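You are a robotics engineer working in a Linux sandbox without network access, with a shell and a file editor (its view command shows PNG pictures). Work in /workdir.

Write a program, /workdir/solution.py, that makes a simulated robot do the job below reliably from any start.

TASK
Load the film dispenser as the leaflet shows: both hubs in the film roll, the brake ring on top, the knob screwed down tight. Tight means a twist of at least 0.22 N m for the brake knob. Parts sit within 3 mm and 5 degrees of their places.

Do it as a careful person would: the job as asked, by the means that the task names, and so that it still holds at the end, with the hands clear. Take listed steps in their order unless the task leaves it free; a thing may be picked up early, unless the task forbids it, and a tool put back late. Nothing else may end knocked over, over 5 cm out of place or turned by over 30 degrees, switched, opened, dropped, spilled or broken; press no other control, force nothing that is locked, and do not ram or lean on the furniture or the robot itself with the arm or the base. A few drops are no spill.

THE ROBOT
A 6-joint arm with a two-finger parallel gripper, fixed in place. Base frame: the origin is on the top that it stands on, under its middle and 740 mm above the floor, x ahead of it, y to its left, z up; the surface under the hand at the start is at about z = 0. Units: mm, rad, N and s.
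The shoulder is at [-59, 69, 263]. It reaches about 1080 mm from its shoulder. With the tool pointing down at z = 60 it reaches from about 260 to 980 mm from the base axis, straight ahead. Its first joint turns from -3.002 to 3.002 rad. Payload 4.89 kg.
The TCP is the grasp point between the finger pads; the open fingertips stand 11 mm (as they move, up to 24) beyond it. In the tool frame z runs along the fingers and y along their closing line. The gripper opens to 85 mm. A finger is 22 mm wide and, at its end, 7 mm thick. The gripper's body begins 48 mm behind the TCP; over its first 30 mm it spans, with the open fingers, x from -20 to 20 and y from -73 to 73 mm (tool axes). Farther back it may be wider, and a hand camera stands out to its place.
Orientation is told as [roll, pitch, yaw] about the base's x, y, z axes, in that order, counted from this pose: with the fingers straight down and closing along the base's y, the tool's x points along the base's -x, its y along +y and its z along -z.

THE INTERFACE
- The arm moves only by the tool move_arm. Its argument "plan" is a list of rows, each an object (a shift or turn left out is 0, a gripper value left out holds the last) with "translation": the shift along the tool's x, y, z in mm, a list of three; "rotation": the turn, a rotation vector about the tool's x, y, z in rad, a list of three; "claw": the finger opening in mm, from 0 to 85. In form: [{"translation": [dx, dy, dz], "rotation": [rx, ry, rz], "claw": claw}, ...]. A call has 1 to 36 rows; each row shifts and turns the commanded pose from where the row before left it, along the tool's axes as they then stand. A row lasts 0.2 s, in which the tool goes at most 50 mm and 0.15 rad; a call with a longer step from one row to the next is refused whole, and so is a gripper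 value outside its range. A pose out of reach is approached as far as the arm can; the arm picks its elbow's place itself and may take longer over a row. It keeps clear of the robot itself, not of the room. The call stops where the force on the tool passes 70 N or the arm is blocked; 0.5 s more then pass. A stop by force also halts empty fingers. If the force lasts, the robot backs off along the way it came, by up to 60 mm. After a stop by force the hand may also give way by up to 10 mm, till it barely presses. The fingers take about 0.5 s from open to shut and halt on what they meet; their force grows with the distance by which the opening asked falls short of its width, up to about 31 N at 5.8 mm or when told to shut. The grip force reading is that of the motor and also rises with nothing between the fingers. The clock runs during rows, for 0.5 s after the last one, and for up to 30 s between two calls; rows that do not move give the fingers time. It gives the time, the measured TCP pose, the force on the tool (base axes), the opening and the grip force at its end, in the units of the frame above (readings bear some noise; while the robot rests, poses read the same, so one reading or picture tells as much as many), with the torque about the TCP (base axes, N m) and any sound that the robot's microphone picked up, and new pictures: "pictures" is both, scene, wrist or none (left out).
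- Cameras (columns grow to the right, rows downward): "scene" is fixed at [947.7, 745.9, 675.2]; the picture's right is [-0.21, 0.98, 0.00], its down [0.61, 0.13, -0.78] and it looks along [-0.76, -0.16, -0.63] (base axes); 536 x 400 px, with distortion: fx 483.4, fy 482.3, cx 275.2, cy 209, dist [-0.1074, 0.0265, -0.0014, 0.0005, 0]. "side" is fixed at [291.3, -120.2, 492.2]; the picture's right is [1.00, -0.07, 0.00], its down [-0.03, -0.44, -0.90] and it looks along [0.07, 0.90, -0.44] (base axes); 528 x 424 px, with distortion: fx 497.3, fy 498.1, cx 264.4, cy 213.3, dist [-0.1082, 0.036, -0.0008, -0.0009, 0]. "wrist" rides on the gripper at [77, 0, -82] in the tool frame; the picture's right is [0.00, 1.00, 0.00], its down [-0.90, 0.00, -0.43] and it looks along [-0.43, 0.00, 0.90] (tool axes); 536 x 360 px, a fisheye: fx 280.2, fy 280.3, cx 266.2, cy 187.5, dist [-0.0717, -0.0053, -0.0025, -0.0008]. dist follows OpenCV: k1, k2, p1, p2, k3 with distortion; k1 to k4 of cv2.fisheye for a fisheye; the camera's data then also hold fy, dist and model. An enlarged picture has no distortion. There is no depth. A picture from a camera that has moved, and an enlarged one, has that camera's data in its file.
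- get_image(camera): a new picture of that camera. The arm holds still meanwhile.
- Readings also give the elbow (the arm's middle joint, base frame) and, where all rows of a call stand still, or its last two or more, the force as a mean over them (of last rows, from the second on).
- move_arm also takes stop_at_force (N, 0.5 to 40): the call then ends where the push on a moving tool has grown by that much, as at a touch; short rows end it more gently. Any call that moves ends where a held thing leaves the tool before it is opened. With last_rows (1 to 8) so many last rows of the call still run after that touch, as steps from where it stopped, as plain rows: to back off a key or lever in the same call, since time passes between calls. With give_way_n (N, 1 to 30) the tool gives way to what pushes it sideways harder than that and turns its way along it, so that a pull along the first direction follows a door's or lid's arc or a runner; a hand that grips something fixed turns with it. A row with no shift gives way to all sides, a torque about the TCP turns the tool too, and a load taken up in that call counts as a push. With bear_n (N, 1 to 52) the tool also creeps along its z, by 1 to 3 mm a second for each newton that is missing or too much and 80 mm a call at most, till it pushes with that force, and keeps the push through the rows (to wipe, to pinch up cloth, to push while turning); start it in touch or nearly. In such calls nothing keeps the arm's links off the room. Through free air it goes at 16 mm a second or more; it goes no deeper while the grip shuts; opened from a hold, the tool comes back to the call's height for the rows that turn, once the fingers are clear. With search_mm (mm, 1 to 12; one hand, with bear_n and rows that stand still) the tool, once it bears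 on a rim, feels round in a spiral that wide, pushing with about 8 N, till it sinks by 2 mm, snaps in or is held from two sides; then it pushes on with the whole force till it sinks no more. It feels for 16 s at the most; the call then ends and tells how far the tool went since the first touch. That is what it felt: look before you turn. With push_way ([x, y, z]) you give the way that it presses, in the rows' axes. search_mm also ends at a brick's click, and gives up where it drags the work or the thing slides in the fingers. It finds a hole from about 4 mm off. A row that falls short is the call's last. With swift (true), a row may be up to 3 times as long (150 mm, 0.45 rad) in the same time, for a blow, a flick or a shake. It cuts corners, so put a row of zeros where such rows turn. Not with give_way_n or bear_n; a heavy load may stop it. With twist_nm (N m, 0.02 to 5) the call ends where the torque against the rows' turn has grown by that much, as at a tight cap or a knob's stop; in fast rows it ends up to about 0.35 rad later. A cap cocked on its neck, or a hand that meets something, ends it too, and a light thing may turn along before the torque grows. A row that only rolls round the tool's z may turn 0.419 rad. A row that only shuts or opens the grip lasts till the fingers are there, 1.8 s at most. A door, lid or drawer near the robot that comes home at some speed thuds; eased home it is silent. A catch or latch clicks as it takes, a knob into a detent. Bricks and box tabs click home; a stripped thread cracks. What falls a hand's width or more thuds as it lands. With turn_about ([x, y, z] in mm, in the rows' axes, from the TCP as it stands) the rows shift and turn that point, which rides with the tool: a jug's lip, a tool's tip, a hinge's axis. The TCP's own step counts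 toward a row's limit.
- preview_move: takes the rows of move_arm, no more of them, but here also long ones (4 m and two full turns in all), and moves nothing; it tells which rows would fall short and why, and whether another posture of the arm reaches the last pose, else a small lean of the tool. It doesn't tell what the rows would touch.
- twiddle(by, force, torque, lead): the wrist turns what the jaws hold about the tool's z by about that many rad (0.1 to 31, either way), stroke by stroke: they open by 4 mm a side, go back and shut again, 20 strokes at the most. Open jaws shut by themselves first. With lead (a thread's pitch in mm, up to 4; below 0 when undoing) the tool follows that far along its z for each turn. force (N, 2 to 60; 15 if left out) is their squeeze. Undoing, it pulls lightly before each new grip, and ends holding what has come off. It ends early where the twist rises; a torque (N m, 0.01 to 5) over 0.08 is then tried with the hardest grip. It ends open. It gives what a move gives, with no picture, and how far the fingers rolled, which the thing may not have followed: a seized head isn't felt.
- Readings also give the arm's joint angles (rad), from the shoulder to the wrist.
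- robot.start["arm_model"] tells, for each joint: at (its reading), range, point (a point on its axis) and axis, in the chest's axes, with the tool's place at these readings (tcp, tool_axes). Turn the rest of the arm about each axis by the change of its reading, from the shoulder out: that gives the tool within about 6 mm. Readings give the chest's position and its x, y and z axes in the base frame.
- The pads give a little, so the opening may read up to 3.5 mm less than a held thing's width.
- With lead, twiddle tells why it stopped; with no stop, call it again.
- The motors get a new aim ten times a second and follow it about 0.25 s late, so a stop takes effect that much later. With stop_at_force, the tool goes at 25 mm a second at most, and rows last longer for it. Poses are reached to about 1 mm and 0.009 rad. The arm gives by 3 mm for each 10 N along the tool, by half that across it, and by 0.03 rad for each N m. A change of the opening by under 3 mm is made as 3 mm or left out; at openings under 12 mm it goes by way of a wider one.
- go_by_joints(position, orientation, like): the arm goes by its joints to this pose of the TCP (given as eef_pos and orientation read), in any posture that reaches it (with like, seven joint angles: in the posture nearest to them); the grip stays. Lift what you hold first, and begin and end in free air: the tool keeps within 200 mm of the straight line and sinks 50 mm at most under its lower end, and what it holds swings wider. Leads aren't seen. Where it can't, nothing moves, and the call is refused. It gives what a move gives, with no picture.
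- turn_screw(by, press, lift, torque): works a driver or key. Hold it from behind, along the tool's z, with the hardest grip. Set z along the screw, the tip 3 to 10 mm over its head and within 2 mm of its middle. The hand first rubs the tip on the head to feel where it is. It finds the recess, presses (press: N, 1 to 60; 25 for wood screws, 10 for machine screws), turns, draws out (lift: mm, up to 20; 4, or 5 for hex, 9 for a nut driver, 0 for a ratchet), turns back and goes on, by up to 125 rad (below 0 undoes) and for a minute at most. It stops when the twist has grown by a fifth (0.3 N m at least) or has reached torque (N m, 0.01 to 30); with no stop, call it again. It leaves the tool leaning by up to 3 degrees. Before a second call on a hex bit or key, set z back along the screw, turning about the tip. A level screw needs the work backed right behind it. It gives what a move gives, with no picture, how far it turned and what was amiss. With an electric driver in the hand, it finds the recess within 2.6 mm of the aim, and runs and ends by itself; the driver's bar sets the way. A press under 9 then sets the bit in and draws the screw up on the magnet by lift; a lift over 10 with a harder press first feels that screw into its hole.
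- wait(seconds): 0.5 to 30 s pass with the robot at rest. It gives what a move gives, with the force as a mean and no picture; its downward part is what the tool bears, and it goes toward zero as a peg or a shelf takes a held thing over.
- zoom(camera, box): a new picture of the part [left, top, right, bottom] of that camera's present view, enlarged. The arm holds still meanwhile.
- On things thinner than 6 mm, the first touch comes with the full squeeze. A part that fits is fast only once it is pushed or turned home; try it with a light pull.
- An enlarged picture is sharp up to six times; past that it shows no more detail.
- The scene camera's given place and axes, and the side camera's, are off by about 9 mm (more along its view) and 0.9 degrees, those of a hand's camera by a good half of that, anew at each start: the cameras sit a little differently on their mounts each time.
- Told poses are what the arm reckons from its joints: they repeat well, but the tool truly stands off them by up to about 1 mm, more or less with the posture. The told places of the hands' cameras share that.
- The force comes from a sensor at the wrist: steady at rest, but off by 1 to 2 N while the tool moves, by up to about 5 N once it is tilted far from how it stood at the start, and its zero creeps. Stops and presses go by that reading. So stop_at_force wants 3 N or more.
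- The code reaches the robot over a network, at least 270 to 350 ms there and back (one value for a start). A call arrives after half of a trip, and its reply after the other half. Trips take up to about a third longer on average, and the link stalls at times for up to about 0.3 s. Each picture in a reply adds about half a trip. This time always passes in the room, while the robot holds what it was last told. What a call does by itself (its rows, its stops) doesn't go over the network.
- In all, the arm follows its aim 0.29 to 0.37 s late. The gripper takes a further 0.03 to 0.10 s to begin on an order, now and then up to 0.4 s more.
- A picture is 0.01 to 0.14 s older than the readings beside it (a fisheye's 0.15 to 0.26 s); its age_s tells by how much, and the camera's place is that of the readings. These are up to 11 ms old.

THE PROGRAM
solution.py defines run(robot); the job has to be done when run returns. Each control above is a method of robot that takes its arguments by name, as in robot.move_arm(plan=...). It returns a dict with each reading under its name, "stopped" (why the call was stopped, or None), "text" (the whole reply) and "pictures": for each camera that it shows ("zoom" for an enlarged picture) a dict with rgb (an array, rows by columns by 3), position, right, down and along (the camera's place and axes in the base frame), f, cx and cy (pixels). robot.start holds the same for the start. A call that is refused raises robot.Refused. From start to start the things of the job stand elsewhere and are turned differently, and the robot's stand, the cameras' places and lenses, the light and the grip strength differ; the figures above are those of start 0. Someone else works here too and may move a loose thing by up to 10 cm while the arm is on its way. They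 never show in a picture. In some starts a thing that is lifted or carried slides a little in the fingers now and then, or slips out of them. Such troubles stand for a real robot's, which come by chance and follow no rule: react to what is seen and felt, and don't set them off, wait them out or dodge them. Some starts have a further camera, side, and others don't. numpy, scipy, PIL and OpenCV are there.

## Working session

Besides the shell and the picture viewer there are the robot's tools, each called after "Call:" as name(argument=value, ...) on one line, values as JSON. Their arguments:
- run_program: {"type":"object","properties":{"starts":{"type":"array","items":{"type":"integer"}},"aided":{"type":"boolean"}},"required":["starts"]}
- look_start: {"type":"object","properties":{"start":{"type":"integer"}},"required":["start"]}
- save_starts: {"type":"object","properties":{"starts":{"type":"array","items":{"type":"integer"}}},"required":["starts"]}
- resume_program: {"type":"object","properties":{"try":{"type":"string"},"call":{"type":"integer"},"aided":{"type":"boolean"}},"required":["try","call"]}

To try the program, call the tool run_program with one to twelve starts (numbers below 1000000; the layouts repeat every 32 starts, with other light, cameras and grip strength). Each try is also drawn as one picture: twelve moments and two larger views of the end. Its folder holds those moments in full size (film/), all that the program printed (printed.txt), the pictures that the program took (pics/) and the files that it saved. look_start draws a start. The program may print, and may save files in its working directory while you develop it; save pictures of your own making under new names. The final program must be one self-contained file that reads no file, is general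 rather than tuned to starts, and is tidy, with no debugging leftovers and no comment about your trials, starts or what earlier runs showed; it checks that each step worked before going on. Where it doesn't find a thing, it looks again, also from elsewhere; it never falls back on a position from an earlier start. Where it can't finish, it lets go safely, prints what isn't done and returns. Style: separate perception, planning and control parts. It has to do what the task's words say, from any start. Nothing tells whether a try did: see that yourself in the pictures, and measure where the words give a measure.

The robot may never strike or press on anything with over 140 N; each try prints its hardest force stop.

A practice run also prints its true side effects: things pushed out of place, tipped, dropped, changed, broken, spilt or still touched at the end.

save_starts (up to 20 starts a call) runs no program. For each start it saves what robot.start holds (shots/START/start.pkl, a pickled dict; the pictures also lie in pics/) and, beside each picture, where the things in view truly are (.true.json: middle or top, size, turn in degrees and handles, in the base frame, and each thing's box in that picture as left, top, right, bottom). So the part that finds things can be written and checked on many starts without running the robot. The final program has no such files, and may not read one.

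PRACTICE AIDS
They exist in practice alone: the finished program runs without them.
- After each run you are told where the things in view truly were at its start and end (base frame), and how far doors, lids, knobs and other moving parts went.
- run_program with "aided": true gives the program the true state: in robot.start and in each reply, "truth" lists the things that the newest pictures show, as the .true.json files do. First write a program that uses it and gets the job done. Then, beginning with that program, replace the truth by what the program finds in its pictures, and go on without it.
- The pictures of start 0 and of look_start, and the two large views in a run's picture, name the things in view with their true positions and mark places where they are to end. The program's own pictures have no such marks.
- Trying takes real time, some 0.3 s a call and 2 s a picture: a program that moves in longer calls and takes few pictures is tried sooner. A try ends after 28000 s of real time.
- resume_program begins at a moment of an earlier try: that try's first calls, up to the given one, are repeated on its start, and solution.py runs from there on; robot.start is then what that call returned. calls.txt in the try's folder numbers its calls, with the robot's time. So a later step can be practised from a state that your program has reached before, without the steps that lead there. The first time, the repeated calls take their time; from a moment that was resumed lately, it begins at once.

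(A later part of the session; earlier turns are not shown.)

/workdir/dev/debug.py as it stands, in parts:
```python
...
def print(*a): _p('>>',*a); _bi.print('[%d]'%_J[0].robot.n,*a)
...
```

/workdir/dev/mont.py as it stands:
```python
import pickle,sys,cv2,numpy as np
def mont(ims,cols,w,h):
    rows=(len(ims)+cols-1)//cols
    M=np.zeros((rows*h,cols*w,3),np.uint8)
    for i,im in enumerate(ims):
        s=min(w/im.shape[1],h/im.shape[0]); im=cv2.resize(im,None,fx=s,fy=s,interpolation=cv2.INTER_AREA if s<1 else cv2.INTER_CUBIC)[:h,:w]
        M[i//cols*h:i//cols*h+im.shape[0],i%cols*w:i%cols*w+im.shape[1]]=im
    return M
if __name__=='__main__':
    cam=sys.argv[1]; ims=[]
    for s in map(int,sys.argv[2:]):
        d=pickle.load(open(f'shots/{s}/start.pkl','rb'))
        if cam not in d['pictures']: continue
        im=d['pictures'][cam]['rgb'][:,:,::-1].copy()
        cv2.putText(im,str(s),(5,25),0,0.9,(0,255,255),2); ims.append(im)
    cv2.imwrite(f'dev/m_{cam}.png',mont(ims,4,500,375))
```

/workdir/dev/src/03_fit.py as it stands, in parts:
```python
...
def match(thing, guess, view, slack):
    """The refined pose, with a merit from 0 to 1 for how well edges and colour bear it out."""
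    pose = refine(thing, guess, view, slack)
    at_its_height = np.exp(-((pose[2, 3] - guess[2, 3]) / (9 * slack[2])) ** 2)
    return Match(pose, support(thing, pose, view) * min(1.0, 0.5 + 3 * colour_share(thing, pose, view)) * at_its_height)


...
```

Call:
run_program(starts=[0,1,2,3,5,7,8,9,11,12,13,15], aided=true)

```text
start 0: the program ran to its end; ended at 449 s after 175 calls; force stops 0; side effects: none; picture: runs/010_start0/film.png
truly, at the start (base frame, mm): film dispenser middle [212.0, 590.0, 80.0], turned -112.0 degrees; black hub middle [345.0, 788.0, 16.0], turned -149.0 degrees; stretch film roll middle [442.0, 848.0, 50.0], turned 37.0 degrees; orange hub middle [474.0, 748.0, 17.0], turned 67.0 degrees; brake ring middle [147.0, 445.0, 5.0], turned -84.0 degrees; brake knob middle [244.0, 769.0, 13.0], turned 112.0 degrees; leaflet middle [137.0, 895.0, 133.0], turned 43.0 degrees
truly, at the end (base frame, mm): film dispenser middle [210.0, 588.0, 80.0], turned -110.0 degrees; black hub middle [184.0, 598.0, 30.0], turned 135.0 degrees; stretch film roll middle [184.0, 598.0, 74.0], turned 20.0 degrees; orange hub middle [183.0, 598.0, 119.0], turned 86.0 degrees; brake ring middle [183.0, 598.0, 141.0], turned -80.0 degrees; brake knob middle [184.0, 598.0, 158.0], turned -92.0 degrees; leaflet middle [137.0, 895.0, 133.0], turned 43.0 degrees
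[69] Setback: the fingers cannot get at the film roll.
[175] The dispenser is loaded and its knob is tight.
[175] END t 448.1

start 1: the program ran to its end; ended at 550 s after 220 calls; force stops 0; side effects: none; picture: runs/010_start1/film.png
truly, at the start (base frame, mm): film dispenser middle [318.0, -270.0, 80.0], turned 165.0 degrees; black hub middle [67.0, -521.0, 16.0], turned 157.0 degrees; stretch film roll middle [244.0, -717.0, 50.0], turned -59.0 degrees; orange hub middle [118.0, -733.0, 17.0], turned -175.0 degrees; brake ring middle [114.0, -344.0, 5.0], turned 161.0 degrees; brake knob middle [109.0, -413.0, 13.0], turned 178.0 degrees
truly, at the end (base frame, mm): film dispenser middle [318.0, -268.0, 80.0], turned 166.0 degrees; black hub middle [325.0, -241.0, 30.0], turned -147.0 degrees; stretch film roll middle [325.0, -241.0, 74.0], turned -44.0 degrees; orange hub middle [325.0, -241.0, 119.0], turned -141.0 degrees; brake ring middle [324.0, -241.0, 141.0], turned -160.0 degrees; brake knob middle [324.0, -241.0, 158.0], turned -20.0 degrees; leaflet middle [508.0, -391.0, 133.0], turned -91.0 degrees
[51] Setback: the black hub left the fingers.
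[77] Setback: the black hub met the tip of the spindle.
[86] Setback: the black hub met the tip of the spindle.
[95] Setback: the black hub met the tip of the spindle.
[220] The dispenser is loaded and its knob is tight.
[220] END t 548.9

start 2: the program ran to its end; ended at 712 s after 292 calls; force stops 0; side effects: none; picture: runs/010_start2/film.png
truly, at the start (base frame, mm): film dispenser middle [670.0, 84.0, 80.0], turned -85.0 degrees; black hub middle [423.0, 212.0, 16.0], turned 153.0 degrees; stretch film roll middle [815.0, 191.0, 50.0], turned -141.0 degrees; orange hub middle [895.0, 314.0, 17.0], turned -17.0 degrees; brake ring middle [794.0, 273.0, 5.0], turned 37.0 degrees; brake knob middle [627.0, 262.0, 13.0], turned 132.0 degrees
truly, at the end (base frame, mm): film dispenser middle [684.0, 169.0, 80.0], turned -80.0 degrees; black hub middle [657.0, 165.0, 30.0], turned -43.0 degrees; stretch film roll middle [657.0, 165.0, 74.0], turned -145.0 degrees; orange hub middle [657.0, 164.0, 119.0], turned -29.0 degrees; brake ring middle [657.0, 165.0, 141.0], turned 52.0 degrees; brake knob middle [657.0, 164.0, 158.0], turned -41.0 degrees; leaflet middle [659.0, 541.0, 133.0], turned 8.0 degrees
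[41] Setback: the black hub left the fingers.
[63] Setback: the film dispenser was not where it had been seen.
[184] Setback: the brake ring left the fingers.
[207] Setback: it is not clear how the brake ring sits in the fingers.
[231] Setback: it is not clear how the brake ring sits in the fingers.
[292] The dispenser is loaded and its knob is tight.
[292] END t 710.8

start 3: the program ran to its end; ended at 196 s after 132 calls; force stops 0; side effects: none; picture: runs/010_start3/film.png
truly, at the start (base frame, mm): film dispenser middle [939.0, 84.0, 80.0], turned -146.0 degrees; black hub middle [502.0, 184.0, 16.0], turned -27.0 degrees; stretch film roll middle [868.0, 366.0, 50.0], turned -33.0 degrees; orange hub middle [788.0, 154.0, 17.0], turned 138.0 degrees; brake ring middle [638.0, 207.0, 5.0], turned -67.0 degrees; brake knob middle [800.0, 256.0, 13.0], turned 84.0 degrees
truly, at the end (base frame, mm): film dispenser middle [939.0, 84.0, 80.0], turned -146.0 degrees; black hub middle [923.0, 107.0, 30.0], turned -97.0 degrees; stretch film roll middle [1346.0, 584.0, 28.0], turned -137.0 degrees; orange hub middle [788.0, 154.0, 17.0], turned 138.0 degrees; brake ring middle [638.0, 207.0, 5.0], turned -67.0 degrees; brake knob middle [800.0, 256.0, 13.0], turned 84.0 degrees
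[46] Setback: the black hub was not where it had been seen.
[83] Setback: the film roll left the fingers.
[94] Setback: the fingers cannot get at the film roll.
[96] Setback: the fingers cannot get at the film roll.
[100] Setback: the fingers cannot get at the film roll.
[102] Setback: the fingers cannot get at the film roll.
[104] Setback: the fingers cannot get at the film roll.
[108] Setback: the fingers cannot get at the film roll.
[112] Setback: the fingers cannot get at the film roll.
[114] Setback: the fingers cannot get at the film roll.
[118] Setback: the fingers cannot get at the film roll.
[120] Setback: the fingers cannot get at the film roll.
[122] Setback: the fingers cannot get at the film roll.
[126] Setback: the fingers cannot get at the film roll.
[128] Setback: the fingers cannot get at the film roll.
[130] Setback: the fingers cannot get at the film roll.
[132] Setback: the fingers cannot get at the film roll.
[132] Not done: film roll, orange hub, brake ring, brake knob.
[132] END t 148.7

start 5: the program ran to its end; ended at 466 s after 162 calls; force stops 0; side effects: none; picture: runs/010_start5/film.png
truly, at the start (base frame, mm): film dispenser middle [266.0, 734.0, 80.0], turned 156.0 degrees; black hub middle [197.0, 495.0, 16.0], turned -67.0 degrees; stretch film roll middle [403.0, 920.0, 50.0], turned 111.0 degrees; orange hub middle [457.0, 611.0, 17.0], turned -117.0 degrees; brake ring middle [346.0, 447.0, 5.0], turned 11.0 degrees; brake knob middle [349.0, 638.0, 13.0], turned 83.0 degrees; leaflet middle [49.0, 832.0, 133.0], turned 45.0 degrees
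truly, at the end (base frame, mm): film dispenser middle [266.0, 734.0, 80.0], turned 155.0 degrees; black hub middle [278.0, 759.0, 30.0], turned -18.0 degrees; stretch film roll middle [279.0, 759.0, 74.0], turned 114.0 degrees; orange hub middle [278.0, 759.0, 119.0], turned -100.0 degrees; brake ring middle [278.0, 760.0, 141.0], turned 29.0 degrees; brake knob middle [278.0, 759.0, 158.0], turned 118.0 degrees; leaflet middle [49.0, 832.0, 133.0], turned 45.0 degrees
[162] The dispenser is loaded and its knob is tight.
[162] END t 464.8

start 7: the program ran to its end; ended at 474 s after 183 calls; force stops 0; side effects: none; picture: runs/010_start7/film.png
truly, at the start (base frame, mm): film dispenser middle [857.0, 267.0, 80.0], turned 48.0 degrees; black hub middle [654.0, 99.0, 16.0], turned 45.0 degrees; stretch film roll middle [766.0, 59.0, 50.0], turned 109.0 degrees; orange hub middle [1031.0, 198.0, 17.0], turned -91.0 degrees; brake ring middle [853.0, 100.0, 5.0], turned 54.0 degrees; brake knob middle [656.0, 200.0, 13.0], turned -128.0 degrees
truly, at the end (base frame, mm): film dispenser middle [857.0, 266.0, 80.0], turned 48.0 degrees; black hub middle [877.0, 247.0, 30.0], turned 130.0 degrees; stretch film roll middle [877.0, 247.0, 74.0], turned 166.0 degrees; orange hub middle [878.0, 247.0, 119.0], turned -91.0 degrees; brake ring middle [878.0, 247.0, 141.0], turned -8.0 degrees; brake knob middle [877.0, 247.0, 158.0], turned 41.0 degrees; leaflet middle [860.0, 567.0, 133.0], turned 3.0 degrees
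[50] Setback: the black hub was not where it had been seen.
[183] The dispenser is loaded and its knob is tight.
[183] END t 472.6

start 8: the program ran to its end; ended at 499 s after 186 calls; force stops 0; side effects: none; picture: runs/010_start8/film.png
truly, at the start (base frame, mm): film dispenser middle [244.0, -414.0, 80.0], turned 86.0 degrees; black hub middle [65.0, -314.0, 16.0], turned 92.0 degrees; stretch film roll middle [256.0, -786.0, 50.0], turned -64.0 degrees; orange hub middle [104.0, -535.0, 17.0], turned -108.0 degrees; brake ring middle [334.0, -226.0, 5.0], turned 100.0 degrees; brake knob middle [259.0, -263.0, 13.0], turned 114.0 degrees
truly, at the end (base frame, mm): film dispenser middle [246.0, -413.0, 80.0], turned 87.0 degrees; black hub middle [273.0, -415.0, 30.0], turned 141.0 degrees; stretch film roll middle [274.0, -415.0, 74.0], turned -59.0 degrees; orange hub middle [273.0, -415.0, 119.0], turned -95.0 degrees; brake ring middle [273.0, -415.0, 141.0], turned 85.0 degrees; brake knob middle [273.0, -414.0, 158.0], turned -113.0 degrees; leaflet middle [493.0, -314.0, 133.0], turned -95.0 degrees
[186] The dispenser is loaded and its knob is tight.
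[186] END t 497.6

start 9: the program ran to its end; ended at 494 s after 180 calls; force stops 0; side effects: none; picture: runs/010_start9/film.png
truly, at the start (base frame, mm): film dispenser middle [74.0, 560.0, 80.0], turned -35.0 degrees; black hub middle [190.0, 189.0, 16.0], turned -152.0 degrees; stretch film roll middle [272.0, 700.0, 50.0], turned -2.0 degrees; orange hub middle [133.0, 277.0, 17.0], turned -161.0 degrees; brake ring middle [226.0, 581.0, 5.0], turned 87.0 degrees; brake knob middle [266.0, 397.0, 13.0], turned -86.0 degrees; leaflet middle [-141.0, 487.0, 133.0], turned 91.0 degrees
truly, at the end (base frame, mm): film dispenser middle [73.0, 558.0, 80.0], turned -34.0 degrees; black hub middle [57.0, 535.0, 30.0], turned 2.0 degrees; stretch film roll middle [57.0, 536.0, 74.0], turned 15.0 degrees; orange hub middle [57.0, 536.0, 119.0], turned -136.0 degrees; brake ring middle [57.0, 536.0, 141.0], turned 107.0 degrees; brake knob middle [57.0, 536.0, 158.0], turned 25.0 degrees; leaflet middle [-141.0, 487.0, 133.0], turned 91.0 degrees
[180] The dispenser is loaded and its knob is tight.
[180] END t 492.6

start 11: the program ran to its end; ended at 485 s after 183 calls; force stops 0; side effects: none; picture: runs/010_start11/film.png
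truly, at the start (base frame, mm): film dispenser middle [398.0, -294.0, 80.0], turned 40.0 degrees; black hub middle [361.0, 122.0, 16.0], turned -77.0 degrees; stretch film roll middle [502.0, -186.0, 50.0], turned 51.0 degrees; orange hub middle [768.0, -269.0, 17.0], turned -139.0 degrees; brake ring middle [599.0, -133.0, 5.0], turned -118.0 degrees; brake knob middle [487.0, -43.0, 13.0], turned 47.0 degrees; leaflet middle [682.0, 91.0, 133.0], turned -47.0 degrees
truly, at the end (base frame, mm): film dispenser middle [398.0, -294.0, 80.0], turned 40.0 degrees; black hub middle [416.0, -315.0, 30.0], turned -115.0 degrees; stretch film roll middle [416.0, -315.0, 74.0], turned 34.0 degrees; orange hub middle [416.0, -315.0, 119.0], turned -165.0 degrees; brake ring middle [416.0, -315.0, 141.0], turned -163.0 degrees; brake knob middle [416.0, -315.0, 158.0], turned 46.0 degrees
[132] Setback: the brake ring was not where it had been seen.
[183] The dispenser is loaded and its knob is tight.
[183] END t 483.9

start 12: the program ran to its end; ended at 616 s after 248 calls; force stops 0; side effects: none; picture: runs/010_start12/film.png
truly, at the start (base frame, mm): film dispenser middle [285.0, -439.0, 80.0], turned 82.0 degrees; black hub middle [295.0, -667.0, 16.0], turned -101.0 degrees; stretch film roll middle [250.0, -796.0, 50.0], turned -113.0 degrees; orange hub middle [192.0, -567.0, 17.0], turned 110.0 degrees; brake ring middle [291.0, -327.0, 5.0], turned -174.0 degrees; brake knob middle [308.0, -148.0, 13.0], turned 82.0 degrees
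truly, at the end (base frame, mm): film dispenser middle [287.0, -438.0, 80.0], turned 83.0 degrees; black hub middle [314.0, -442.0, 30.0], turned 139.0 degrees; stretch film roll middle [314.0, -442.0, 74.0], turned -112.0 degrees; orange hub middle [314.0, -442.0, 119.0], turned 123.0 degrees; brake ring middle [313.0, -442.0, 141.0], turned -172.0 degrees; brake knob middle [314.0, -441.0, 158.0], turned -175.0 degrees; leaflet middle [553.0, -418.0, 133.0], turned -89.0 degrees
[103] Setback: the brake knob was not where it had been seen.
[112] Setback: the brake knob was not where it had been seen.
[121] Setback: the brake knob was not where it had been seen.
[130] Setback: the brake knob was not where it had been seen.
[139] Setback: the brake knob was not where it had been seen.
[152] Setback: the orange hub was not where it had been seen.
[162] Setback: the orange hub left the fingers.
[248] The dispenser is loaded and its knob is tight.
[248] END t 614.5

start 13: the program ran to its end; ended at 502 s after 179 calls; force stops 0; side effects: none; picture: runs/010_start13/film.png
truly, at the start (base frame, mm): film dispenser middle [487.0, 711.0, 80.0], turned 176.0 degrees; black hub middle [279.0, 653.0, 16.0], turned -60.0 degrees; stretch film roll middle [367.0, 822.0, 50.0], turned -119.0 degrees; orange hub middle [615.0, 782.0, 17.0], turned 31.0 degrees; brake ring middle [147.0, 537.0, 5.0], turned -150.0 degrees; brake knob middle [213.0, 505.0, 13.0], turned 8.0 degrees
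truly, at the end (base frame, mm): film dispenser middle [487.0, 711.0, 80.0], turned 176.0 degrees; black hub middle [489.0, 738.0, 30.0], turned 160.0 degrees; stretch film roll middle [488.0, 738.0, 74.0], turned -165.0 degrees; orange hub middle [488.0, 738.0, 119.0], turned 30.0 degrees; brake ring middle [488.0, 738.0, 141.0], turned -179.0 degrees; brake knob middle [489.0, 738.0, 158.0], turned 61.0 degrees; leaflet middle [198.0, 945.0, 133.0], turned 42.0 degrees
[142] Setback: the brake knob left the fingers.
[179] The dispenser is loaded and its knob is tight.
[179] END t 500.6

start 15: the program ran to its end; ended at 491 s after 189 calls; force stops 0; side effects: none; picture: runs/010_start15/film.png
truly, at the start (base frame, mm): film dispenser middle [470.0, -239.0, 80.0], turned -3.0 degrees; black hub middle [397.0, -67.0, 16.0], turned 35.0 degrees; stretch film roll middle [593.0, -365.0, 50.0], turned -114.0 degrees; orange hub middle [693.0, -301.0, 17.0], turned -130.0 degrees; brake ring middle [578.0, -68.0, 5.0], turned 157.0 degrees; brake knob middle [251.0, -233.0, 13.0], turned 97.0 degrees; leaflet middle [773.0, 5.0, 133.0], turned -42.0 degrees
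truly, at the end (base frame, mm): film dispenser middle [470.0, -239.0, 80.0], turned -3.0 degrees; black hub middle [469.0, -267.0, 30.0], turned 21.0 degrees; stretch film roll middle [468.0, -268.0, 74.0], turned -115.0 degrees; orange hub middle [468.0, -267.0, 119.0], turned -106.0 degrees; brake ring middle [468.0, -267.0, 141.0], turned 129.0 degrees; brake knob middle [468.0, -267.0, 158.0], turned 100.0 degrees; leaflet middle [773.0, 5.0, 133.0], turned -42.0 degrees
[104] Setback: the orange hub left the fingers.
[189] The dispenser is loaded and its knob is tight.
[189] END t 489.9
```

```bash
cd /workdir; cat > dev/seg.sh <<'E'
# seg.sh RUN START FROM TO
awk -v a=$3 -v b=$4 '/^#[0-9]+ /{n=substr($1,2)+0} n>=a&&n<=b' /workdir/runs/$(printf %03d $1)_start$2/debug.txt | cut -c1-200
E
echo "--- 0"; bash dev/seg.sh 10 0 61 72; grep "examine film roll" runs/010_start0/debug.txt; echo "--- 1"; bash dev/seg.sh 10 1 44 112;  echo "--- 3"; bash dev/seg.sh 10 3 78 96; grep -h "^calibrate" runs/010*/debug.txt
```

```text
--- 0
#61 move 6 t91 [180.9 593.7 50.5] F [-0.9, 0.6, 0.0] Tz -0.1 w 37.2 stopped in row 6 FORCE
let_go foot 0.4
#62 move 1 t93 [180.9 593.6 50.5] F [-0.8, 0.4, -0.4] Tz -0.09 w 54.8
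#63 move 8 t95 [181.2 593.2 205.6] F [-1.1, 0.8, -1.5] Tz -0.16 w 55.2
INSPECT_SPINDLE black hub
#64 move 1 t96 [181.1 593.2 205.5] F [-1.1, 0.7, -1.3] Tz -0.16 w 84.8
#65 move 9 t99 [135.3 548.1 231.2] F [-0.1, 0.3, -0.5] Tz -0.02 w 85.2
 confirm film dispenser log 21 m 0.92 [186.8 600.2 -0.5] t0.1 moved [-0.2 -0.2 0. ] ERR [ 0.4 0. -0.1] tilt 0 0.3s
 on_spindle black hub log 22 m 0.93 [186.4 600.4 14.5] t0.2 off [-0.4 0.2 1.1] ERR [-0.6 0.3 0.5] tilt 0 0.3s
PICK_UP film roll
 pick None
LOCATE film roll
 examine film roll log 23 m 0.74 [441.3 847.7 0.8] t0.1 ERR [-0.7 -0.4 0.8] tilt 0 1.0s
>> Setback: the fingers cannot get at the film roll.
PICK_UP film roll
 pick lean -0.22 roll 0.4 w 56 release None
#70 move 1 t104 [135.4 548.1 231.1] F [-0.1, 0.1, -0.4] Tz -0.02 w 78.0
#71 move 15 t108 [430.4 841.6 198.2] F [-0.4, -0.3, -0.3] Tz 0.0 w 78.0
 examine film roll log 8 m 0.55 None true [442.0, 848.0, 50.0] tilt 0 0.7s
 examine film roll log 9 m 0.64 [187.7 841.7 27.6] t89.9 ERR [-217.9 28. -22.3] tilt 0 0.7s
 examine film roll log 23 m 0.74 [441.3 847.7 0.8] t0.1 ERR [-0.7 -0.4 0.8] tilt 0 1.0s
--- 1
#44 move 11 t68 [ 106.9 -498.8 76.7] F [0.2, 0.6, -0.6] Tz 0.04 w 59.2
 confirm black hub log 16 m 0.98 [ 68. -521.4 0.5] t0.1 moved [0.2 0.5 0.7] ERR [ 1. -0.4 0.5] tilt 0 0.2s
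#46 move 1 t70 [ 106.9 -498.9 76.4] F [0.0, 0.7, -0.5] Tz 0.05 w 59.2
#47 move 11 t73 [ 74.3 -517.1 37.2] F [-0.4, 0.7, -1.0] Tz 0.05 w 59.2
 confirm black hub log 17 m 0.90 [ 68. -521.7 0.3] t0.1 moved [ 0. -0.3 -0.3] ERR [ 1. -0.7 0.3] tilt 0 0.2s
#49 move 1 t76 [ 74.4 -517. 37.4] F [0.0, 0.5, -1.4] Tz 0.03 w 36.7
#50 move 3 t78 [ 75.4 -517.4 57.4] F [-0.4, 0.1, -2.4] Tz -0.01 w 36.7
THREAD black hub
#51 move 22 t79 [ 75.5 -517.9 194.8] F [0.1, 0.9, -1.0] Tz 0.04 w 10.9 stopped in row 5: the held thing left the tool; the commanded pose is now the measured one
>> Setback: the black hub left the fingers.
#52 move 1 t80 [ 75.5 -518. 207.7] F [-0.5, 0.5, -1.8] Tz 0.03 w 0.0
INSPECT_SPINDLE black hub
#53 move 1 t82 [ 75.5 -518.1 207.7] F [-0.4, 0.6, -1.7] Tz 0.02 w 85.3
#54 move 18 t87 [ 344.4 -172.5 231.7] F [-1.4, -0.1, -1.0] Tz 0.06 w 85.3
 confirm film dispenser log 18 m 0.91 [ 325.8 -243.8 0.2] t0.1 moved [0.2 0.1 0.2] ERR [ 0.6 -0.5 0.6] tilt 0 0.2s
 on_spindle black hub log 20 m 0.15 None true [53.0, -548.0, 16.0] tilt 0 0.7s
LOCATE black hub
 examine black hub log 21 m 0.99 [ 50.9 -551.1 -0.8] t0.0 ERR [-2.1 -3.1 -0.8] tilt 0 0.1s
PICK_UP black hub
 pick lean -0.75 roll 1.1 w 37.4 release None
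#60 move 1 t92 [ 344.4 -172.6 231.7] F [-1.0, 0.1, -1.0] Tz 0.06 w 59.2
#61 move 16 t97 [ 91.1 -532.8 204.5] F [-0.1, 0.5, -1.6] Tz 0.01 w 59.2
#63 move 11 t103 [ 92.2 -533.7 75.7] F [0.1, 0.5, -0.6] Tz 0.0 w 59.2
 confirm black hub log 22 m 0.97 [ 54. -548.4 0.5] t0.1 moved [3.1 2.7 1.3] ERR [ 1. -0.4 0.5] tilt 0 0.2s
#65 move 1 t105 [ 96. -530.2 77.4] F [-0.6, 0.5, -0.9] Tz 0.04 w 59.2
#66 move 12 t109 [ 61.5 -545.2 36.6] F [0.1, 0.2, -0.6] Tz 0.01 w 59.2
 confirm black hub log 23 m 0.88 [ 53.8 -548.5 0.7] t0.1 moved [-0.2 -0.1 0.2] ERR [ 0.8 -0.5 0.7] tilt 0 0.2s
#68 move 1 t112 [ 61.7 -545.2 36.8] F [0.2, 0.4, -0.6] Tz 0.01 w 37.1
#69 move 3 t113 [ 61.6 -545.2 56.5] F [-0.3, 0.2, -1.6] Tz -0.02 w 37.1
THREAD black hub
#70 move 22 t118 [ 333.2 -179.1 218.2] F [-1.0, 0.2, -2.2] Tz 0.08 w 37.1
 confirm film dispenser log 24 m 0.93 [ 326. -243.9 -0.4] t0.2 moved [ 0.2 -0.1 -0.6] ERR [ 0.6 -0.7 -0.1] tilt 0 0.2s
#72 move 3 t121 [ 327.4 -235.4 219.1] F [-0.9, 0.9, -2.6] Tz 0.07 w 37.1
 in_hand black hub log 25 m 0.79 [ 326.2 -243.5 182.9] t1.3 slid [ 0.5 -0. -0.2] y -0.0 [-1. 0. 1.] ERR [0.1 0.1 0.9] tilt 0 0.5s
#74 move 3 t123 [ 327.5 -235.4 204.8] F [-1.0, 0.1, -1.6] Tz 0.1 w 37.1
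#75 move 3 t125 [ 326.7 -234.9 198.6] F [-0.9, 0.3, -2.2] Tz 0.09 w 37.1
#76 move 7 t127 [ 326.9 -234.8 194.7] F [-0.7, 0.8, -2.2] Tz 0.06 w 37.1 stopped in row 5 FORCE
#77 move 2 t128 [ 326.8 -234.7 218.7] F [-0.3, 0.1, -2.5] Tz 0.0 w 37.1
>> Setback: the black hub met the tip of the spindle.
#78 move 3 t130 [ 327. -235. 238.9] F [-0.6, 0.7, -2.9] Tz 0.04 w 37.1
THREAD black hub
#79 move 3 t131 [ 335.9 -175.7 218.5] F [-1.1, 0.3, -1.8] Tz 0.1 w 37.1
 confirm film dispenser log 26 m 0.95 [ 325.9 -244.3 -0.6] t0.2 moved [-0.1 -0.4 -0.3] ERR [ 0.5 -1.1 -0.3] tilt 0 0.2s
#81 move 4 t134 [ 327. -235.6 218.1] F [-0.5, 1.0, -2.2] Tz 0.05 w 37.1
 in_hand black hub log 27 m 0.82 [ 325.9 -244.7 182.5] t0.5 slid [-0.3 0.2 -0.3] y 0.2 [ 0.2 0. -0.2] ERR [-0. 0.5 0.5] tilt 1 0.1s
#83 move 3 t136 [ 326.9 -235.5 203.6] F [-1.1, 0.4, -1.5] Tz 0.12 w 37.1
#84 move 3 t138 [ 326.8 -235.4 199.8] F [-0.7, -0.1, -1.5] Tz 0.07 w 37.1
#85 move 8 t139 [ 326.9 -235.2 194. ] F [-1.7, 1.1, -2.1] Tz 0.11 w 37.1 stopped in row 5 FORCE
#86 move 2 t141 [ 326.9 -235.3 219.1] F [-0.6, 0.5, -2.6] Tz 0.05 w 37.1
>> Setback: the black hub met the tip of the spindle.
#87 move 3 t142 [ 327. -235.5 239.7] F [-1.4, 0.4, -2.9] Tz 0.12 w 37.1
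THREAD black hub
#88 move 3 t144 [ 335.6 -178.2 217.4] F [-1.1, 0.3, -2.0] Tz 0.11 w 37.1
 confirm film dispenser log 28 m 0.93 [ 326.1 -244.2 -0.6] t0.2 moved [0.2 0.1 0. ] ERR [ 0.7 -1. -0.3] tilt 0 0.2s
#90 move 3 t146 [ 327.2 -235.5 217.9] F [-0.9, 0.9, -2.0] Tz 0.07 w 37.1
 in_hand black hub log 29 m 0.82 [ 326.2 -244.6 182.3] t0.3 slid [-0.3 0.4 0.2] y 0.5 [-0.1 0. 0.1] ERR [0.2 0.4 1.3] tilt 1 0.1s
#92 move 3 t148 [ 327.1 -234.8 204.3] F [-0.5, 0.7, -1.2] Tz 0.06 w 37.1
#93 move 3 t150 [ 327.9 -235. 198.8] F [-1.1, 0.8, -2.0] Tz 0.12 w 37.1
#94 move 8 t152 [ 326.9 -235.1 194.2] F [-0.8, 0.3, -1.8] Tz 0.05 w 37.1 stopped in row 5 FORCE
#95 move 2 t153 [ 326.1 -234.8 219.1] F [-1.1, 0.6, -3.0] Tz 0.09 w 37.1
>> Setback: the black hub met the tip of the spindle.
#96 move 3 t155 [ 326.7 -235.1 238.4] F [-0.6, 0.5, -2.5] Tz 0.04 w 37.1
THREAD black hub
#97 move 3 t156 [ 336.8 -177.6 218.4] F [-0.6, 0.5, -1.4] Tz 0.05 w 37.1
 confirm film dispenser log 30 m 0.92 [ 326. -244. -0.7] t0.2 moved [-0.1 0.2 -0.1] ERR [ 0.6 -0.8 -0.4] tilt 0 0.2s
#99 move 3 t159 [ 327.3 -234.2 217.6] F [-0.4, 0.9, -2.4] Tz 0.03 w 37.1
 in_hand black hub log 31 m 0.82 [ 326. -243.9 181.9] t0.6 slid [-0.2 -0.3 0.4] y 0.3 [ 0.3 -0.1 -0.3] ERR [-0. 0.3 0.9] tilt 1 0.1s
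#101 move 3 t161 [ 327.6 -234.9 204.5] F [-0.9, 0.4, -1.6] Tz 0.1 w 37.1
#102 move 3 t163 [ 327.6 -234.9 199.1] F [-1.3, 0.7, -1.6] Tz 0.12 w 37.1
#103 move 8 t165 [ 327.8 -234.9 184.9] F [-0.6, 0.6, -1.8] Tz 0.07 w 37.1
#104 move 8 t168 [ 327.2 -234.6 150.4] F [-0.7, 0.5, -1.8] Tz 0.08 w 37.1
#105 move 8 t170 [ 326.9 -234.7 115.4] F [-0.8, 0.1, -1.5] Tz 0.09 w 37.1
#106 move 7 t173 [ 328. -234.4 79.9] F [-1.1, 1.1, -1.3] Tz 0.09 w 37.1
#107 move 5 t175 [ 327.7 -234.4 54.9] F [-0.7, 0.9, -1.7] Tz 0.09 w 37.1
#108 move 5 t177 [ 327.6 -234.2 50.7] F [-1.2, 0.7, -0.7] Tz 0.16 w 37.1 stopped in row 5 FORCE
let_go foot 0.9
#109 move 1 t178 [ 327.6 -234.2 50.7] F [-1.3, 0.6, -1.4] Tz 0.15 w 55.1
#110 move 8 t181 [ 326.9 -235. 204.6] F [-0.9, 0.5, -2.7] Tz 0.08 w 55.1
INSPECT_SPINDLE black hub
#111 move 1 t182 [ 327.1 -235.2 204.5] F [-0.8, 0.6, -2.8] Tz 0.07 w 85.3
#112 move 9 t185 [ 344.9 -173.1 231.5] F [-1.1, -0.3, -1.1] Tz 0.04 w 85.3
 confirm film dispenser log 32 m 0.89 [ 325.9 -244.1 -0.1] t0.2 moved [-0.2 -0.1 0.5] ERR [ 0.5 -0.8 0.2] tilt 0 0.2s
 on_spindle black hub log 33 m 0.94 [ 326.2 -243.7 14.3] t0.1 off [0.4 0.4 0.5] ERR [0.2 0.3 0.3] tilt 0 0.3s
PICK_UP film roll
 pick lean 0.00 roll 1.0 w 56 release None
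--- 3
#78 move 1 t133 [859.7 360.5 154.1] F [0.4, -0.1, 1.2] Tz 0.0 w 78.0
#79 move 12 t136 [866.7 366. 98.2] F [0.2, -0.7, 1.4] Tz 0.01 w 78.0
 confirm film roll log 25 m 0.95 [867.1 366.3 0.8] t0.2 moved [-0. -0. 0.1] ERR [-0.9 0.2 0.8] tilt 0 0.2s
#81 move 1 t139 [866.8 366. 98.1] F [-0.2, -0.5, 0.8] Tz 0.02 w 56.0
#82 move 3 t140 [866.8 366. 117.6] F [0.9, 0.0, -0.5] Tz 0.0 w 56.0
THREAD film roll
#83 move 17 t144 [926.6 139. 280.5] F [0.0, -0.4, 0.2] Tz 0.0 w 0.0 heard: thud stopped in row 13: the held thing left the tool; the commanded pose is now the measured one
>> Setback: the film roll left the fingers.
INSPECT_SPINDLE film roll
#84 move 1 t146 [926.6 139.1 280.4] F [-0.1, -0.5, 0.2] Tz 0.02 w 85.0
#85 move 8 t149 [852.6 107.3 267.2] F [1.0, -0.7, 0.9] Tz 0.02 w 85.0
 confirm film dispenser log 26 m 0.83 [922.9 107.2 -0.9] t0.1 moved [-0. -0.1 -0.3] ERR [-0.8 0.5 -0.4] tilt 0 0.2s
 on_spindle film roll log 28 m 0.24 None true [1346.0, 584.0, 28.0] tilt 90 0.9s
LOCATE film roll
 examine film roll log 29 m 0.38 None true [1346.0, 584.0, 28.0] tilt 90 0.8s
 examine film roll log 30 m 0.26 None true [1346.0, 584.0, 28.0] tilt 90 0.8s
 examine film roll log 31 m 0.92 [1309.8 618.8 27.9] t90.5 ERR [-1.6 -1.3 -0.5] tilt 90 0.4s
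PICK_UP film roll
 pick None
LOCATE film roll
 examine film roll log 32 m 0.78 [756.7 465.3 28. ] t90.4 ERR [-638.9 -124.8 -0.4] tilt 90 0.8s
>> Setback: the fingers cannot get at the film roll.
PICK_UP film roll
 pick None
LOCATE film roll
 examine film roll log 33 m 0.78 [756.7 465.3 28. ] t90.4 ERR [-638.9 -124.7 -0.4] tilt 90 0.8s
>> Setback: the fingers cannot get at the film roll.
PICK_UP film roll
 pick None
LOCATE film roll
 examine film roll log 34 m 0.42 None true [1346.0, 584.0, 28.0] tilt 90 0.8s
 examine film roll log 35 m 0.26 None true [1346.0, 584.0, 28.0] tilt 90 0.8s
 examine film roll log 36 m 0.87 [1309.5 618.7 28. ] t90.6 ERR [-1.6 -1.2 -0.5] tilt 90 0.4s
>> Setback: the fingers cannot get at the film roll.
PICK_UP film roll
 pick None
LOCATE film roll
 examine film roll log 37 m 0.78 [756.7 465.3 28. ] t90.4 ERR [-638.9 -124.8 -0.4] tilt 90 0.8s
>> Setback: the fingers cannot get at the film roll.
PICK_UP film roll
 pick None
LOCATE film roll
 examine film roll log 38 m 0.78 [756.7 465.3 28. ] t90.4 ERR [-638.9 -124.7 -0.4] tilt 90 0.8s
>> Setback: the fingers cannot get at the film roll.
PICK_UP film roll
 pick None
LOCATE film roll
 examine film roll log 39 m 0.31 None true [1346.0, 584.0, 28.0] tilt 90 0.7s
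 examine film roll log 40 m 0.28 None true [1346.0, 584.0, 28.0] tilt 90 0.8s
 examine film roll log 41 m 0.96 [1310.1 618.9 27.8] t90.1 ERR [-1.8 -1.7 -0.3] tilt 90 0.5s
>> Setback: the fingers cannot get at the film roll.
PICK_UP film roll
 pick None
LOCATE film roll
 examine film roll log 42 m 0.30 None true [1346.0, 584.0, 28.0] tilt 90 0.7s
 examine film roll log 43 m 0.26 None true [1346.0, 584.0, 28.0] tilt 90 0.8s
 examine film roll log 44 m 0.96 [1310.2 618.8 27.8] t89.7 ERR [-2.4 -2.4 0.1] tilt 90 0.4s
>> Setback: the fingers cannot get at the film roll.
PICK_UP film roll
 pick None
LOCATE film roll
 examine film roll log 45 m 0.78 [756.7 465.3 28. ] t90.4 ERR [-638.9 -124.8 -0.4] tilt 90 0.7s
>> Setback: the fingers cannot get at the film roll.
PICK_UP film roll
 pick None
LOCATE film roll
 examine film roll log 46 m 0.42 None true [1346.0, 584.0, 28.0] tilt 90 0.8s
 examine film roll log 47 m 0.25 None true [1346.0, 584.0, 28.0] tilt 90 0.8s
 examine film roll log 48 m 0.91 [1309.7 618.7 28. ] t90.5 ERR [-1.6 -1.3 -0.5] tilt 90 0.4s
>> Setback: the fingers cannot get at the film roll.
PICK_UP film roll
 pick None
LOCATE film roll
 examine film roll log 49 m 0.78 [756.7 465.3 28. ] t90.4 ERR [-638.9 -124.7 -0.4] tilt 90 0.8s
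>> Setback: the fingers cannot get at the film roll.
PICK_UP film roll
 pick None
LOCATE film roll
 examine film roll log 50 m 0.78 [756.7 465.2 28. ] t90.4 ERR [-638.9 -124.8 -0.4] tilt 90 0.8s
>> Setback: the fingers cannot get at the film roll.
PICK_UP film roll
 pick None
LOCATE film roll
 examine film roll log 51 m 0.33 None true [1346.0, 584.0, 28.0] tilt 90 0.8s
 examine film roll log 52 m 0.25 None true [1346.0, 584.0, 28.0] tilt 90 0.8s
 examine film roll log 53 m 0.96 [1310.2 618.9 27.8] t90.1 ERR [-1.8 -1.7 -0.3] tilt 90 0.5s
>> Setback: the fingers cannot get at the film roll.
PICK_UP film roll
 pick None
LOCATE film roll
 examine film roll log 54 m 0.78 [756.7 465.3 28. ] t90.4 ERR [-638.9 -124.7 -0.4] tilt 90 0.8s
>> Setback: the fingers cannot get at the film roll.
PICK_UP film roll
 pick None
LOCATE film roll
 examine film roll log 55 m 0.78 [756.7 465.3 28. ] t90.4 ERR [-638.9 -124.8 -0.4] tilt 90 0.8s
>> Setback: the fingers cannot get at the film roll.
PICK_UP film roll
 pick None
LOCATE film roll
 examine film roll log 56 m 0.78 [756.7 465.3 28. ] t90.4 ERR [-638.9 -124.7 -0.4] tilt 90 0.9s
>> Setback: the fingers cannot get at the film roll.
>> Not done: film roll, orange hub, brake ring, brake knob.
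>> END t 148.7
```

```bash
cd /workdir; python dev/vl.py 10.0:8,9,23 10.3:29,31,32,34 10.1:25; grep -h "calibrate" runs/010*/debug.txt; echo; grep -v "^#" runs/010_start2/debug.txt | grep -A32 "ring left" | cut -c1-170;  grep "brake knob" runs/010_start12/debug.txt | head -5
```

```text
 calibrate [ 0.6 -0.7 -8.1] [ 1.4 -0.7 3.5] [186.6 600.2 -0. ] dis 0.11
 calibrate [-3. -3.6 15.6] [-3.9 2.6 -4.5] [ 325.6 -243.9 0. ] dis 0.18
 calibrate [ 1.6 -2.9 -1.7] [-0.7 -2.4 -6.9] [ 415.1 -315.4 0. ] dis 0.17
 calibrate [ 1. 0.5 -6.8] [ 6.1 -7.2 2.8] [ 312.2 -443.5 0. ] dis 0.29
 calibrate [-3.5 3. 0.5] [-1.6 1.6 10.6] [489.2 737.9 0.1] dis 0.25
 calibrate [-1.8 -1.9 6.4] [-1.1 -4.1 0.1] [ 467.8 -266.3 0. ] dis 0.19
 calibrate [-2.5 9.7 -8.1] [5.9 2.4 0.3] [643.2 81.6 -0. ] dis 0.15
 calibrate [5.4 0.5 0.6] [-0.4 1.2 2.9] [922.9 107.3 0.1] dis 0.14
 calibrate [ 0.3 -3.5 10.7] [ 1.2 6.6 -3.8] [278. 758.6 0. ] dis 0.18
 calibrate [-0.1 -0.9 6.3] [-6.8 12.6 8.7] [878.4 247.7 -0. ] dis 0.22
 calibrate [ 4.6 -2. 0.4] [ 3.7 -2. 0.6] [ 271.5 -417.5 -0.1] dis 0.21
 calibrate [-3.1 -2.1 -4.3] [-1.3 -0.4 -9.4] [ 57.9 538.7 0. ] dis 0.15

>> Setback: the brake ring left the fingers.
INSPECT_SPINDLE brake ring
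 confirm film dispenser log 49 m 0.87 [660.1 165.4 -0.2] t0.0 moved [-0. 0.2 -0.1] ERR [0.3 1. 0.2] tilt 0 0.3s
 on_spindle brake ring log 51 m 0.11 None true [799.0, 262.0, 5.0] tilt 0 0.7s
LOCATE brake ring
 examine brake ring log 52 m 0.96 [799.9 261.9 0.1] t0.0 ERR [ 0.9 -0.1 0.1] tilt 0 0.1s
PICK_UP brake ring
 pick lean -0.00 roll 0.1 w 36 release None
 confirm brake ring log 53 m 0.96 [799.3 262.1 0.6] t0.0 moved [-0.6 0.2 0.5] ERR [0.3 0.1 0.6] tilt 0 0.2s
 confirm brake ring log 54 m 0.93 [799.2 261.8 0.6] t0.0 moved [-0.1 -0.3 -0. ] ERR [ 0.2 -0.2 0.6] tilt 0 0.2s
THREAD brake ring
 confirm film dispenser log 55 m 0.91 [660. 165.1 0. ] t0.1 moved [-0.1 -0.3 0.2] ERR [0.3 0.8 0.4] tilt 0 0.3s
 in_hand brake ring log 56 m 0.57 None true [660.0, 165.0, 187.0] tilt 1 0.6s
>> Setback: it is not clear how the brake ring sits in the fingers.
SET_DOWN brake ring
let_go foot -135.6
LOCATE brake ring
 examine brake ring log 57 m 0.91 [451.6 240.8 0.2] t0.0 ERR [0.6 0.8 0.2] tilt 0 0.1s
PICK_UP brake ring
 pick lean 0.00 roll 0.2 w 36 release None
 confirm brake ring log 58 m 1.00 [451.4 240.8 0.6] t0.0 moved [-0.2 0. 0.4] ERR [0.4 0.8 0.6] tilt 0 0.2s
 confirm brake ring log 59 m 0.93 [451.4 240.8 0.4] t0.0 moved [ 0.1 -0. -0.2] ERR [0.4 0.8 0.4] tilt 0 0.2s
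THREAD brake ring
 confirm film dispenser log 60 m 0.91 [659.9 165. 0.2] t0.1 moved [-0.1 -0.1 0.1] ERR [0.2 0.8 0.5] tilt 0 0.3s
 in_hand brake ring log 61 m 0.58 None true [659.0, 165.0, 188.0] tilt 0 0.5s
>> Setback: it is not clear how the brake ring sits in the fingers.
SET_DOWN brake ring
let_go foot -135.6
LOCATE brake ring
 examine brake ring log 62 m 0.96 [449.8 240.7 0.3] t0.0 ERR [-0.2 0.7 0.3] tilt 0 0.1s
PICK_UP brake ring
 pick lean -0.00 roll 0.3 w 36 release None
 confirm brake ring log 63 m 1.00 [449.9 240.7 0.5] t0.0 moved [0.1 0. 0.2] ERR [-0.1 0.7 0.5] tilt 0 0.2s
 examine brake knob log 10 m 0.87 [ 308.4 -148.2 -0.1] t0.0 ERR [ 0.4 -0.2 -0.6] tilt 0 0.3s
 confirm brake knob log 28 m 0.00 None true [308.0, -148.0, 13.0] tilt 0 0.1s
LOCATE brake knob
 examine brake knob log 29 m 0.90 [ 308.2 -148.4 1.3] t0.0 ERR [ 0.2 -0.4 0.8] tilt 0 0.4s
>> Setback: the brake knob was not where it had been seen.
```

View /workdir/dev/a.png

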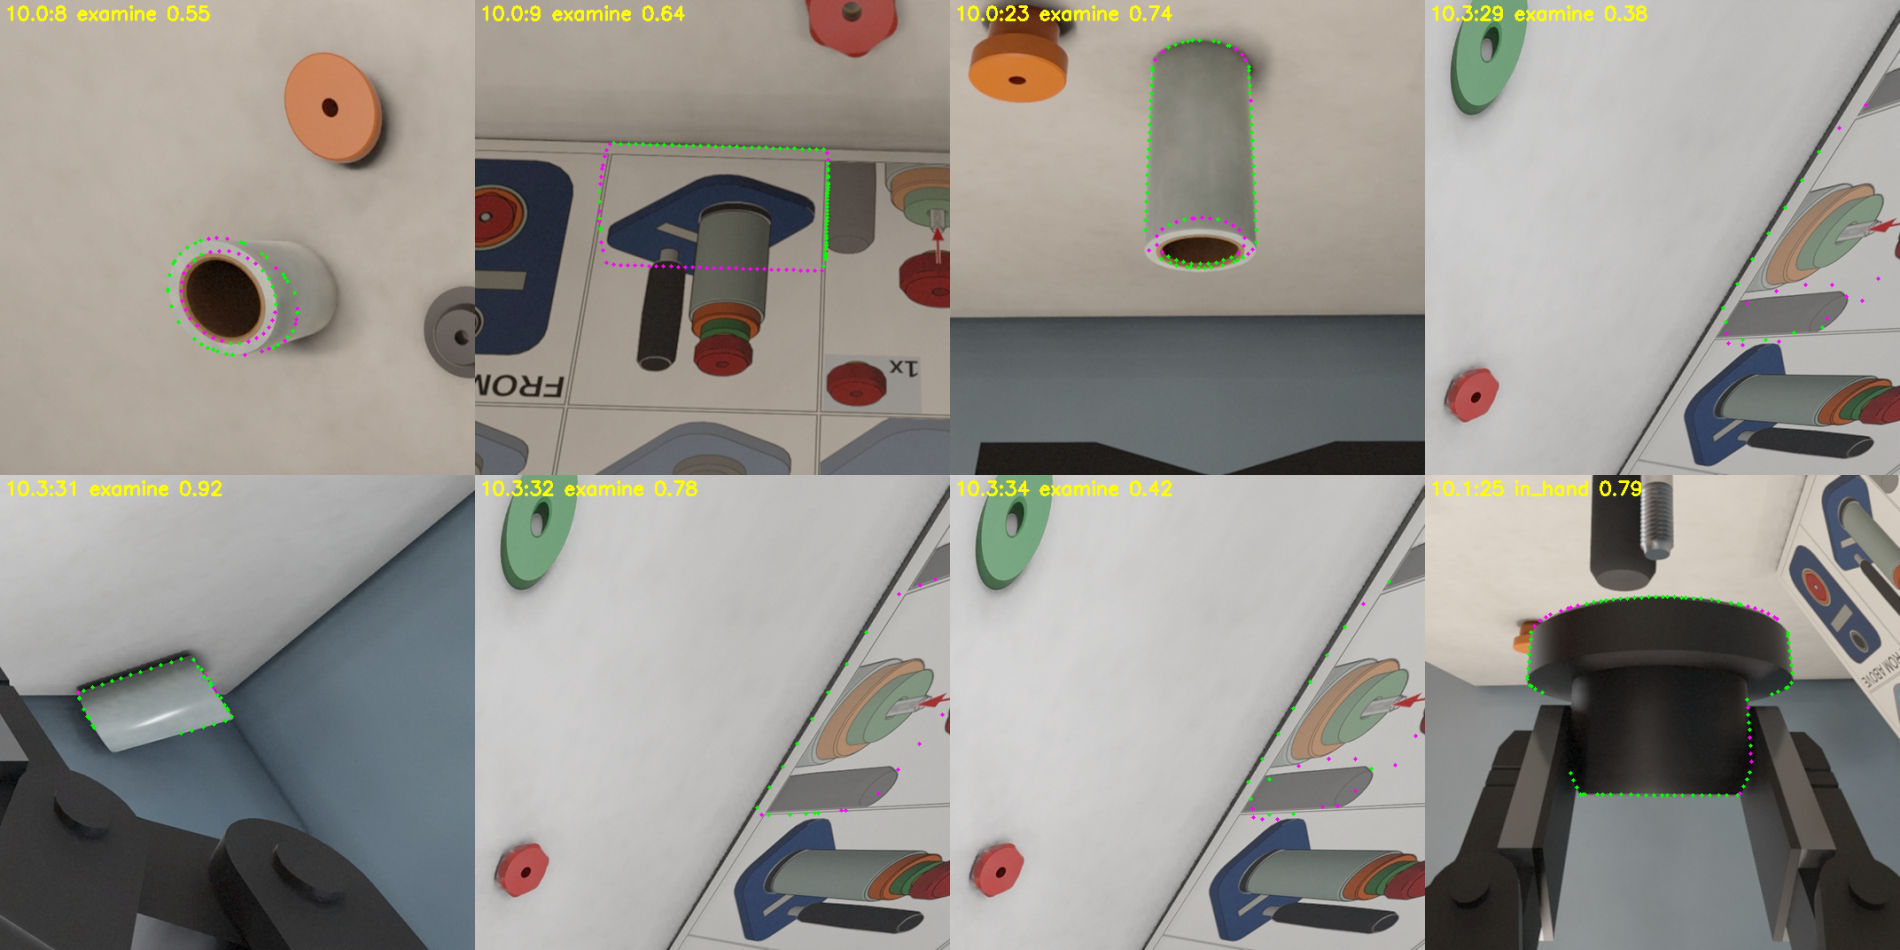

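```bash
cd /workdir; python dev/vl.py 10.2:56,61 10.12:28; cat > dev/stat.py <<'E'
import sys,glob,re,collections,numpy as np
D=collections.defaultdict(list)
for r in sys.argv[1:]:
  for f in sorted(glob.glob(f'runs/{int(r):03d}_*/debug.txt')):
    for l in open(f):
        m=re.match(r' ?(confirm|examine|on_spindle|in_hand) (.*?) log (\d+) m ([\d.]+) \[',l)
        if m: D[m[1],m[2]].append((float(m[4]),f"{int(r)}.{f.split('start')[1].split('/')[0]}:{m[3]}"))
for k in sorted(D): v=sorted(D[k]); print(*k,len(v),'med',v[len(v)//2][0],*[f'{a}@{b}' for a,b in v[:3] if a<.8])
E
python dev/stat.py 10
```

```text
confirm black hub 32 med 0.93 0.79@10.2:22
confirm brake knob 25 med 0.89 0.66@10.15:47 0.75@10.15:48
confirm brake ring 29 med 0.94
confirm film dispenser 172 med 0.91 0.75@10.8:48 0.76@10.7:36 0.76@10.8:42
confirm film roll 24 med 0.95
confirm orange hub 27 med 0.97
examine black hub 18 med 0.98 0.75@10.2:25
examine brake knob 18 med 0.87
examine brake ring 16 med 0.97
examine film dispenser 13 med 0.94 0.62@10.11:0 0.71@10.8:0
examine film roll 29 med 0.86 0.64@10.0:9 0.74@10.0:23 0.77@10.3:13
examine orange hub 15 med 0.97
in_hand black hub 15 med 0.82 0.76@10.5:13 0.78@10.7:25 0.79@10.1:25
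in_hand brake knob 11 med 0.88 0.74@10.15:50
in_hand brake ring 11 med 0.86 0.73@10.0:39
in_hand film roll 11 med 0.92 0.73@10.5:19
in_hand orange hub 11 med 0.91
on_spindle black hub 12 med 0.94
on_spindle brake knob 11 med 0.93
on_spindle brake ring 11 med 0.99
on_spindle film roll 11 med 0.96
on_spindle orange hub 11 med 0.95
```

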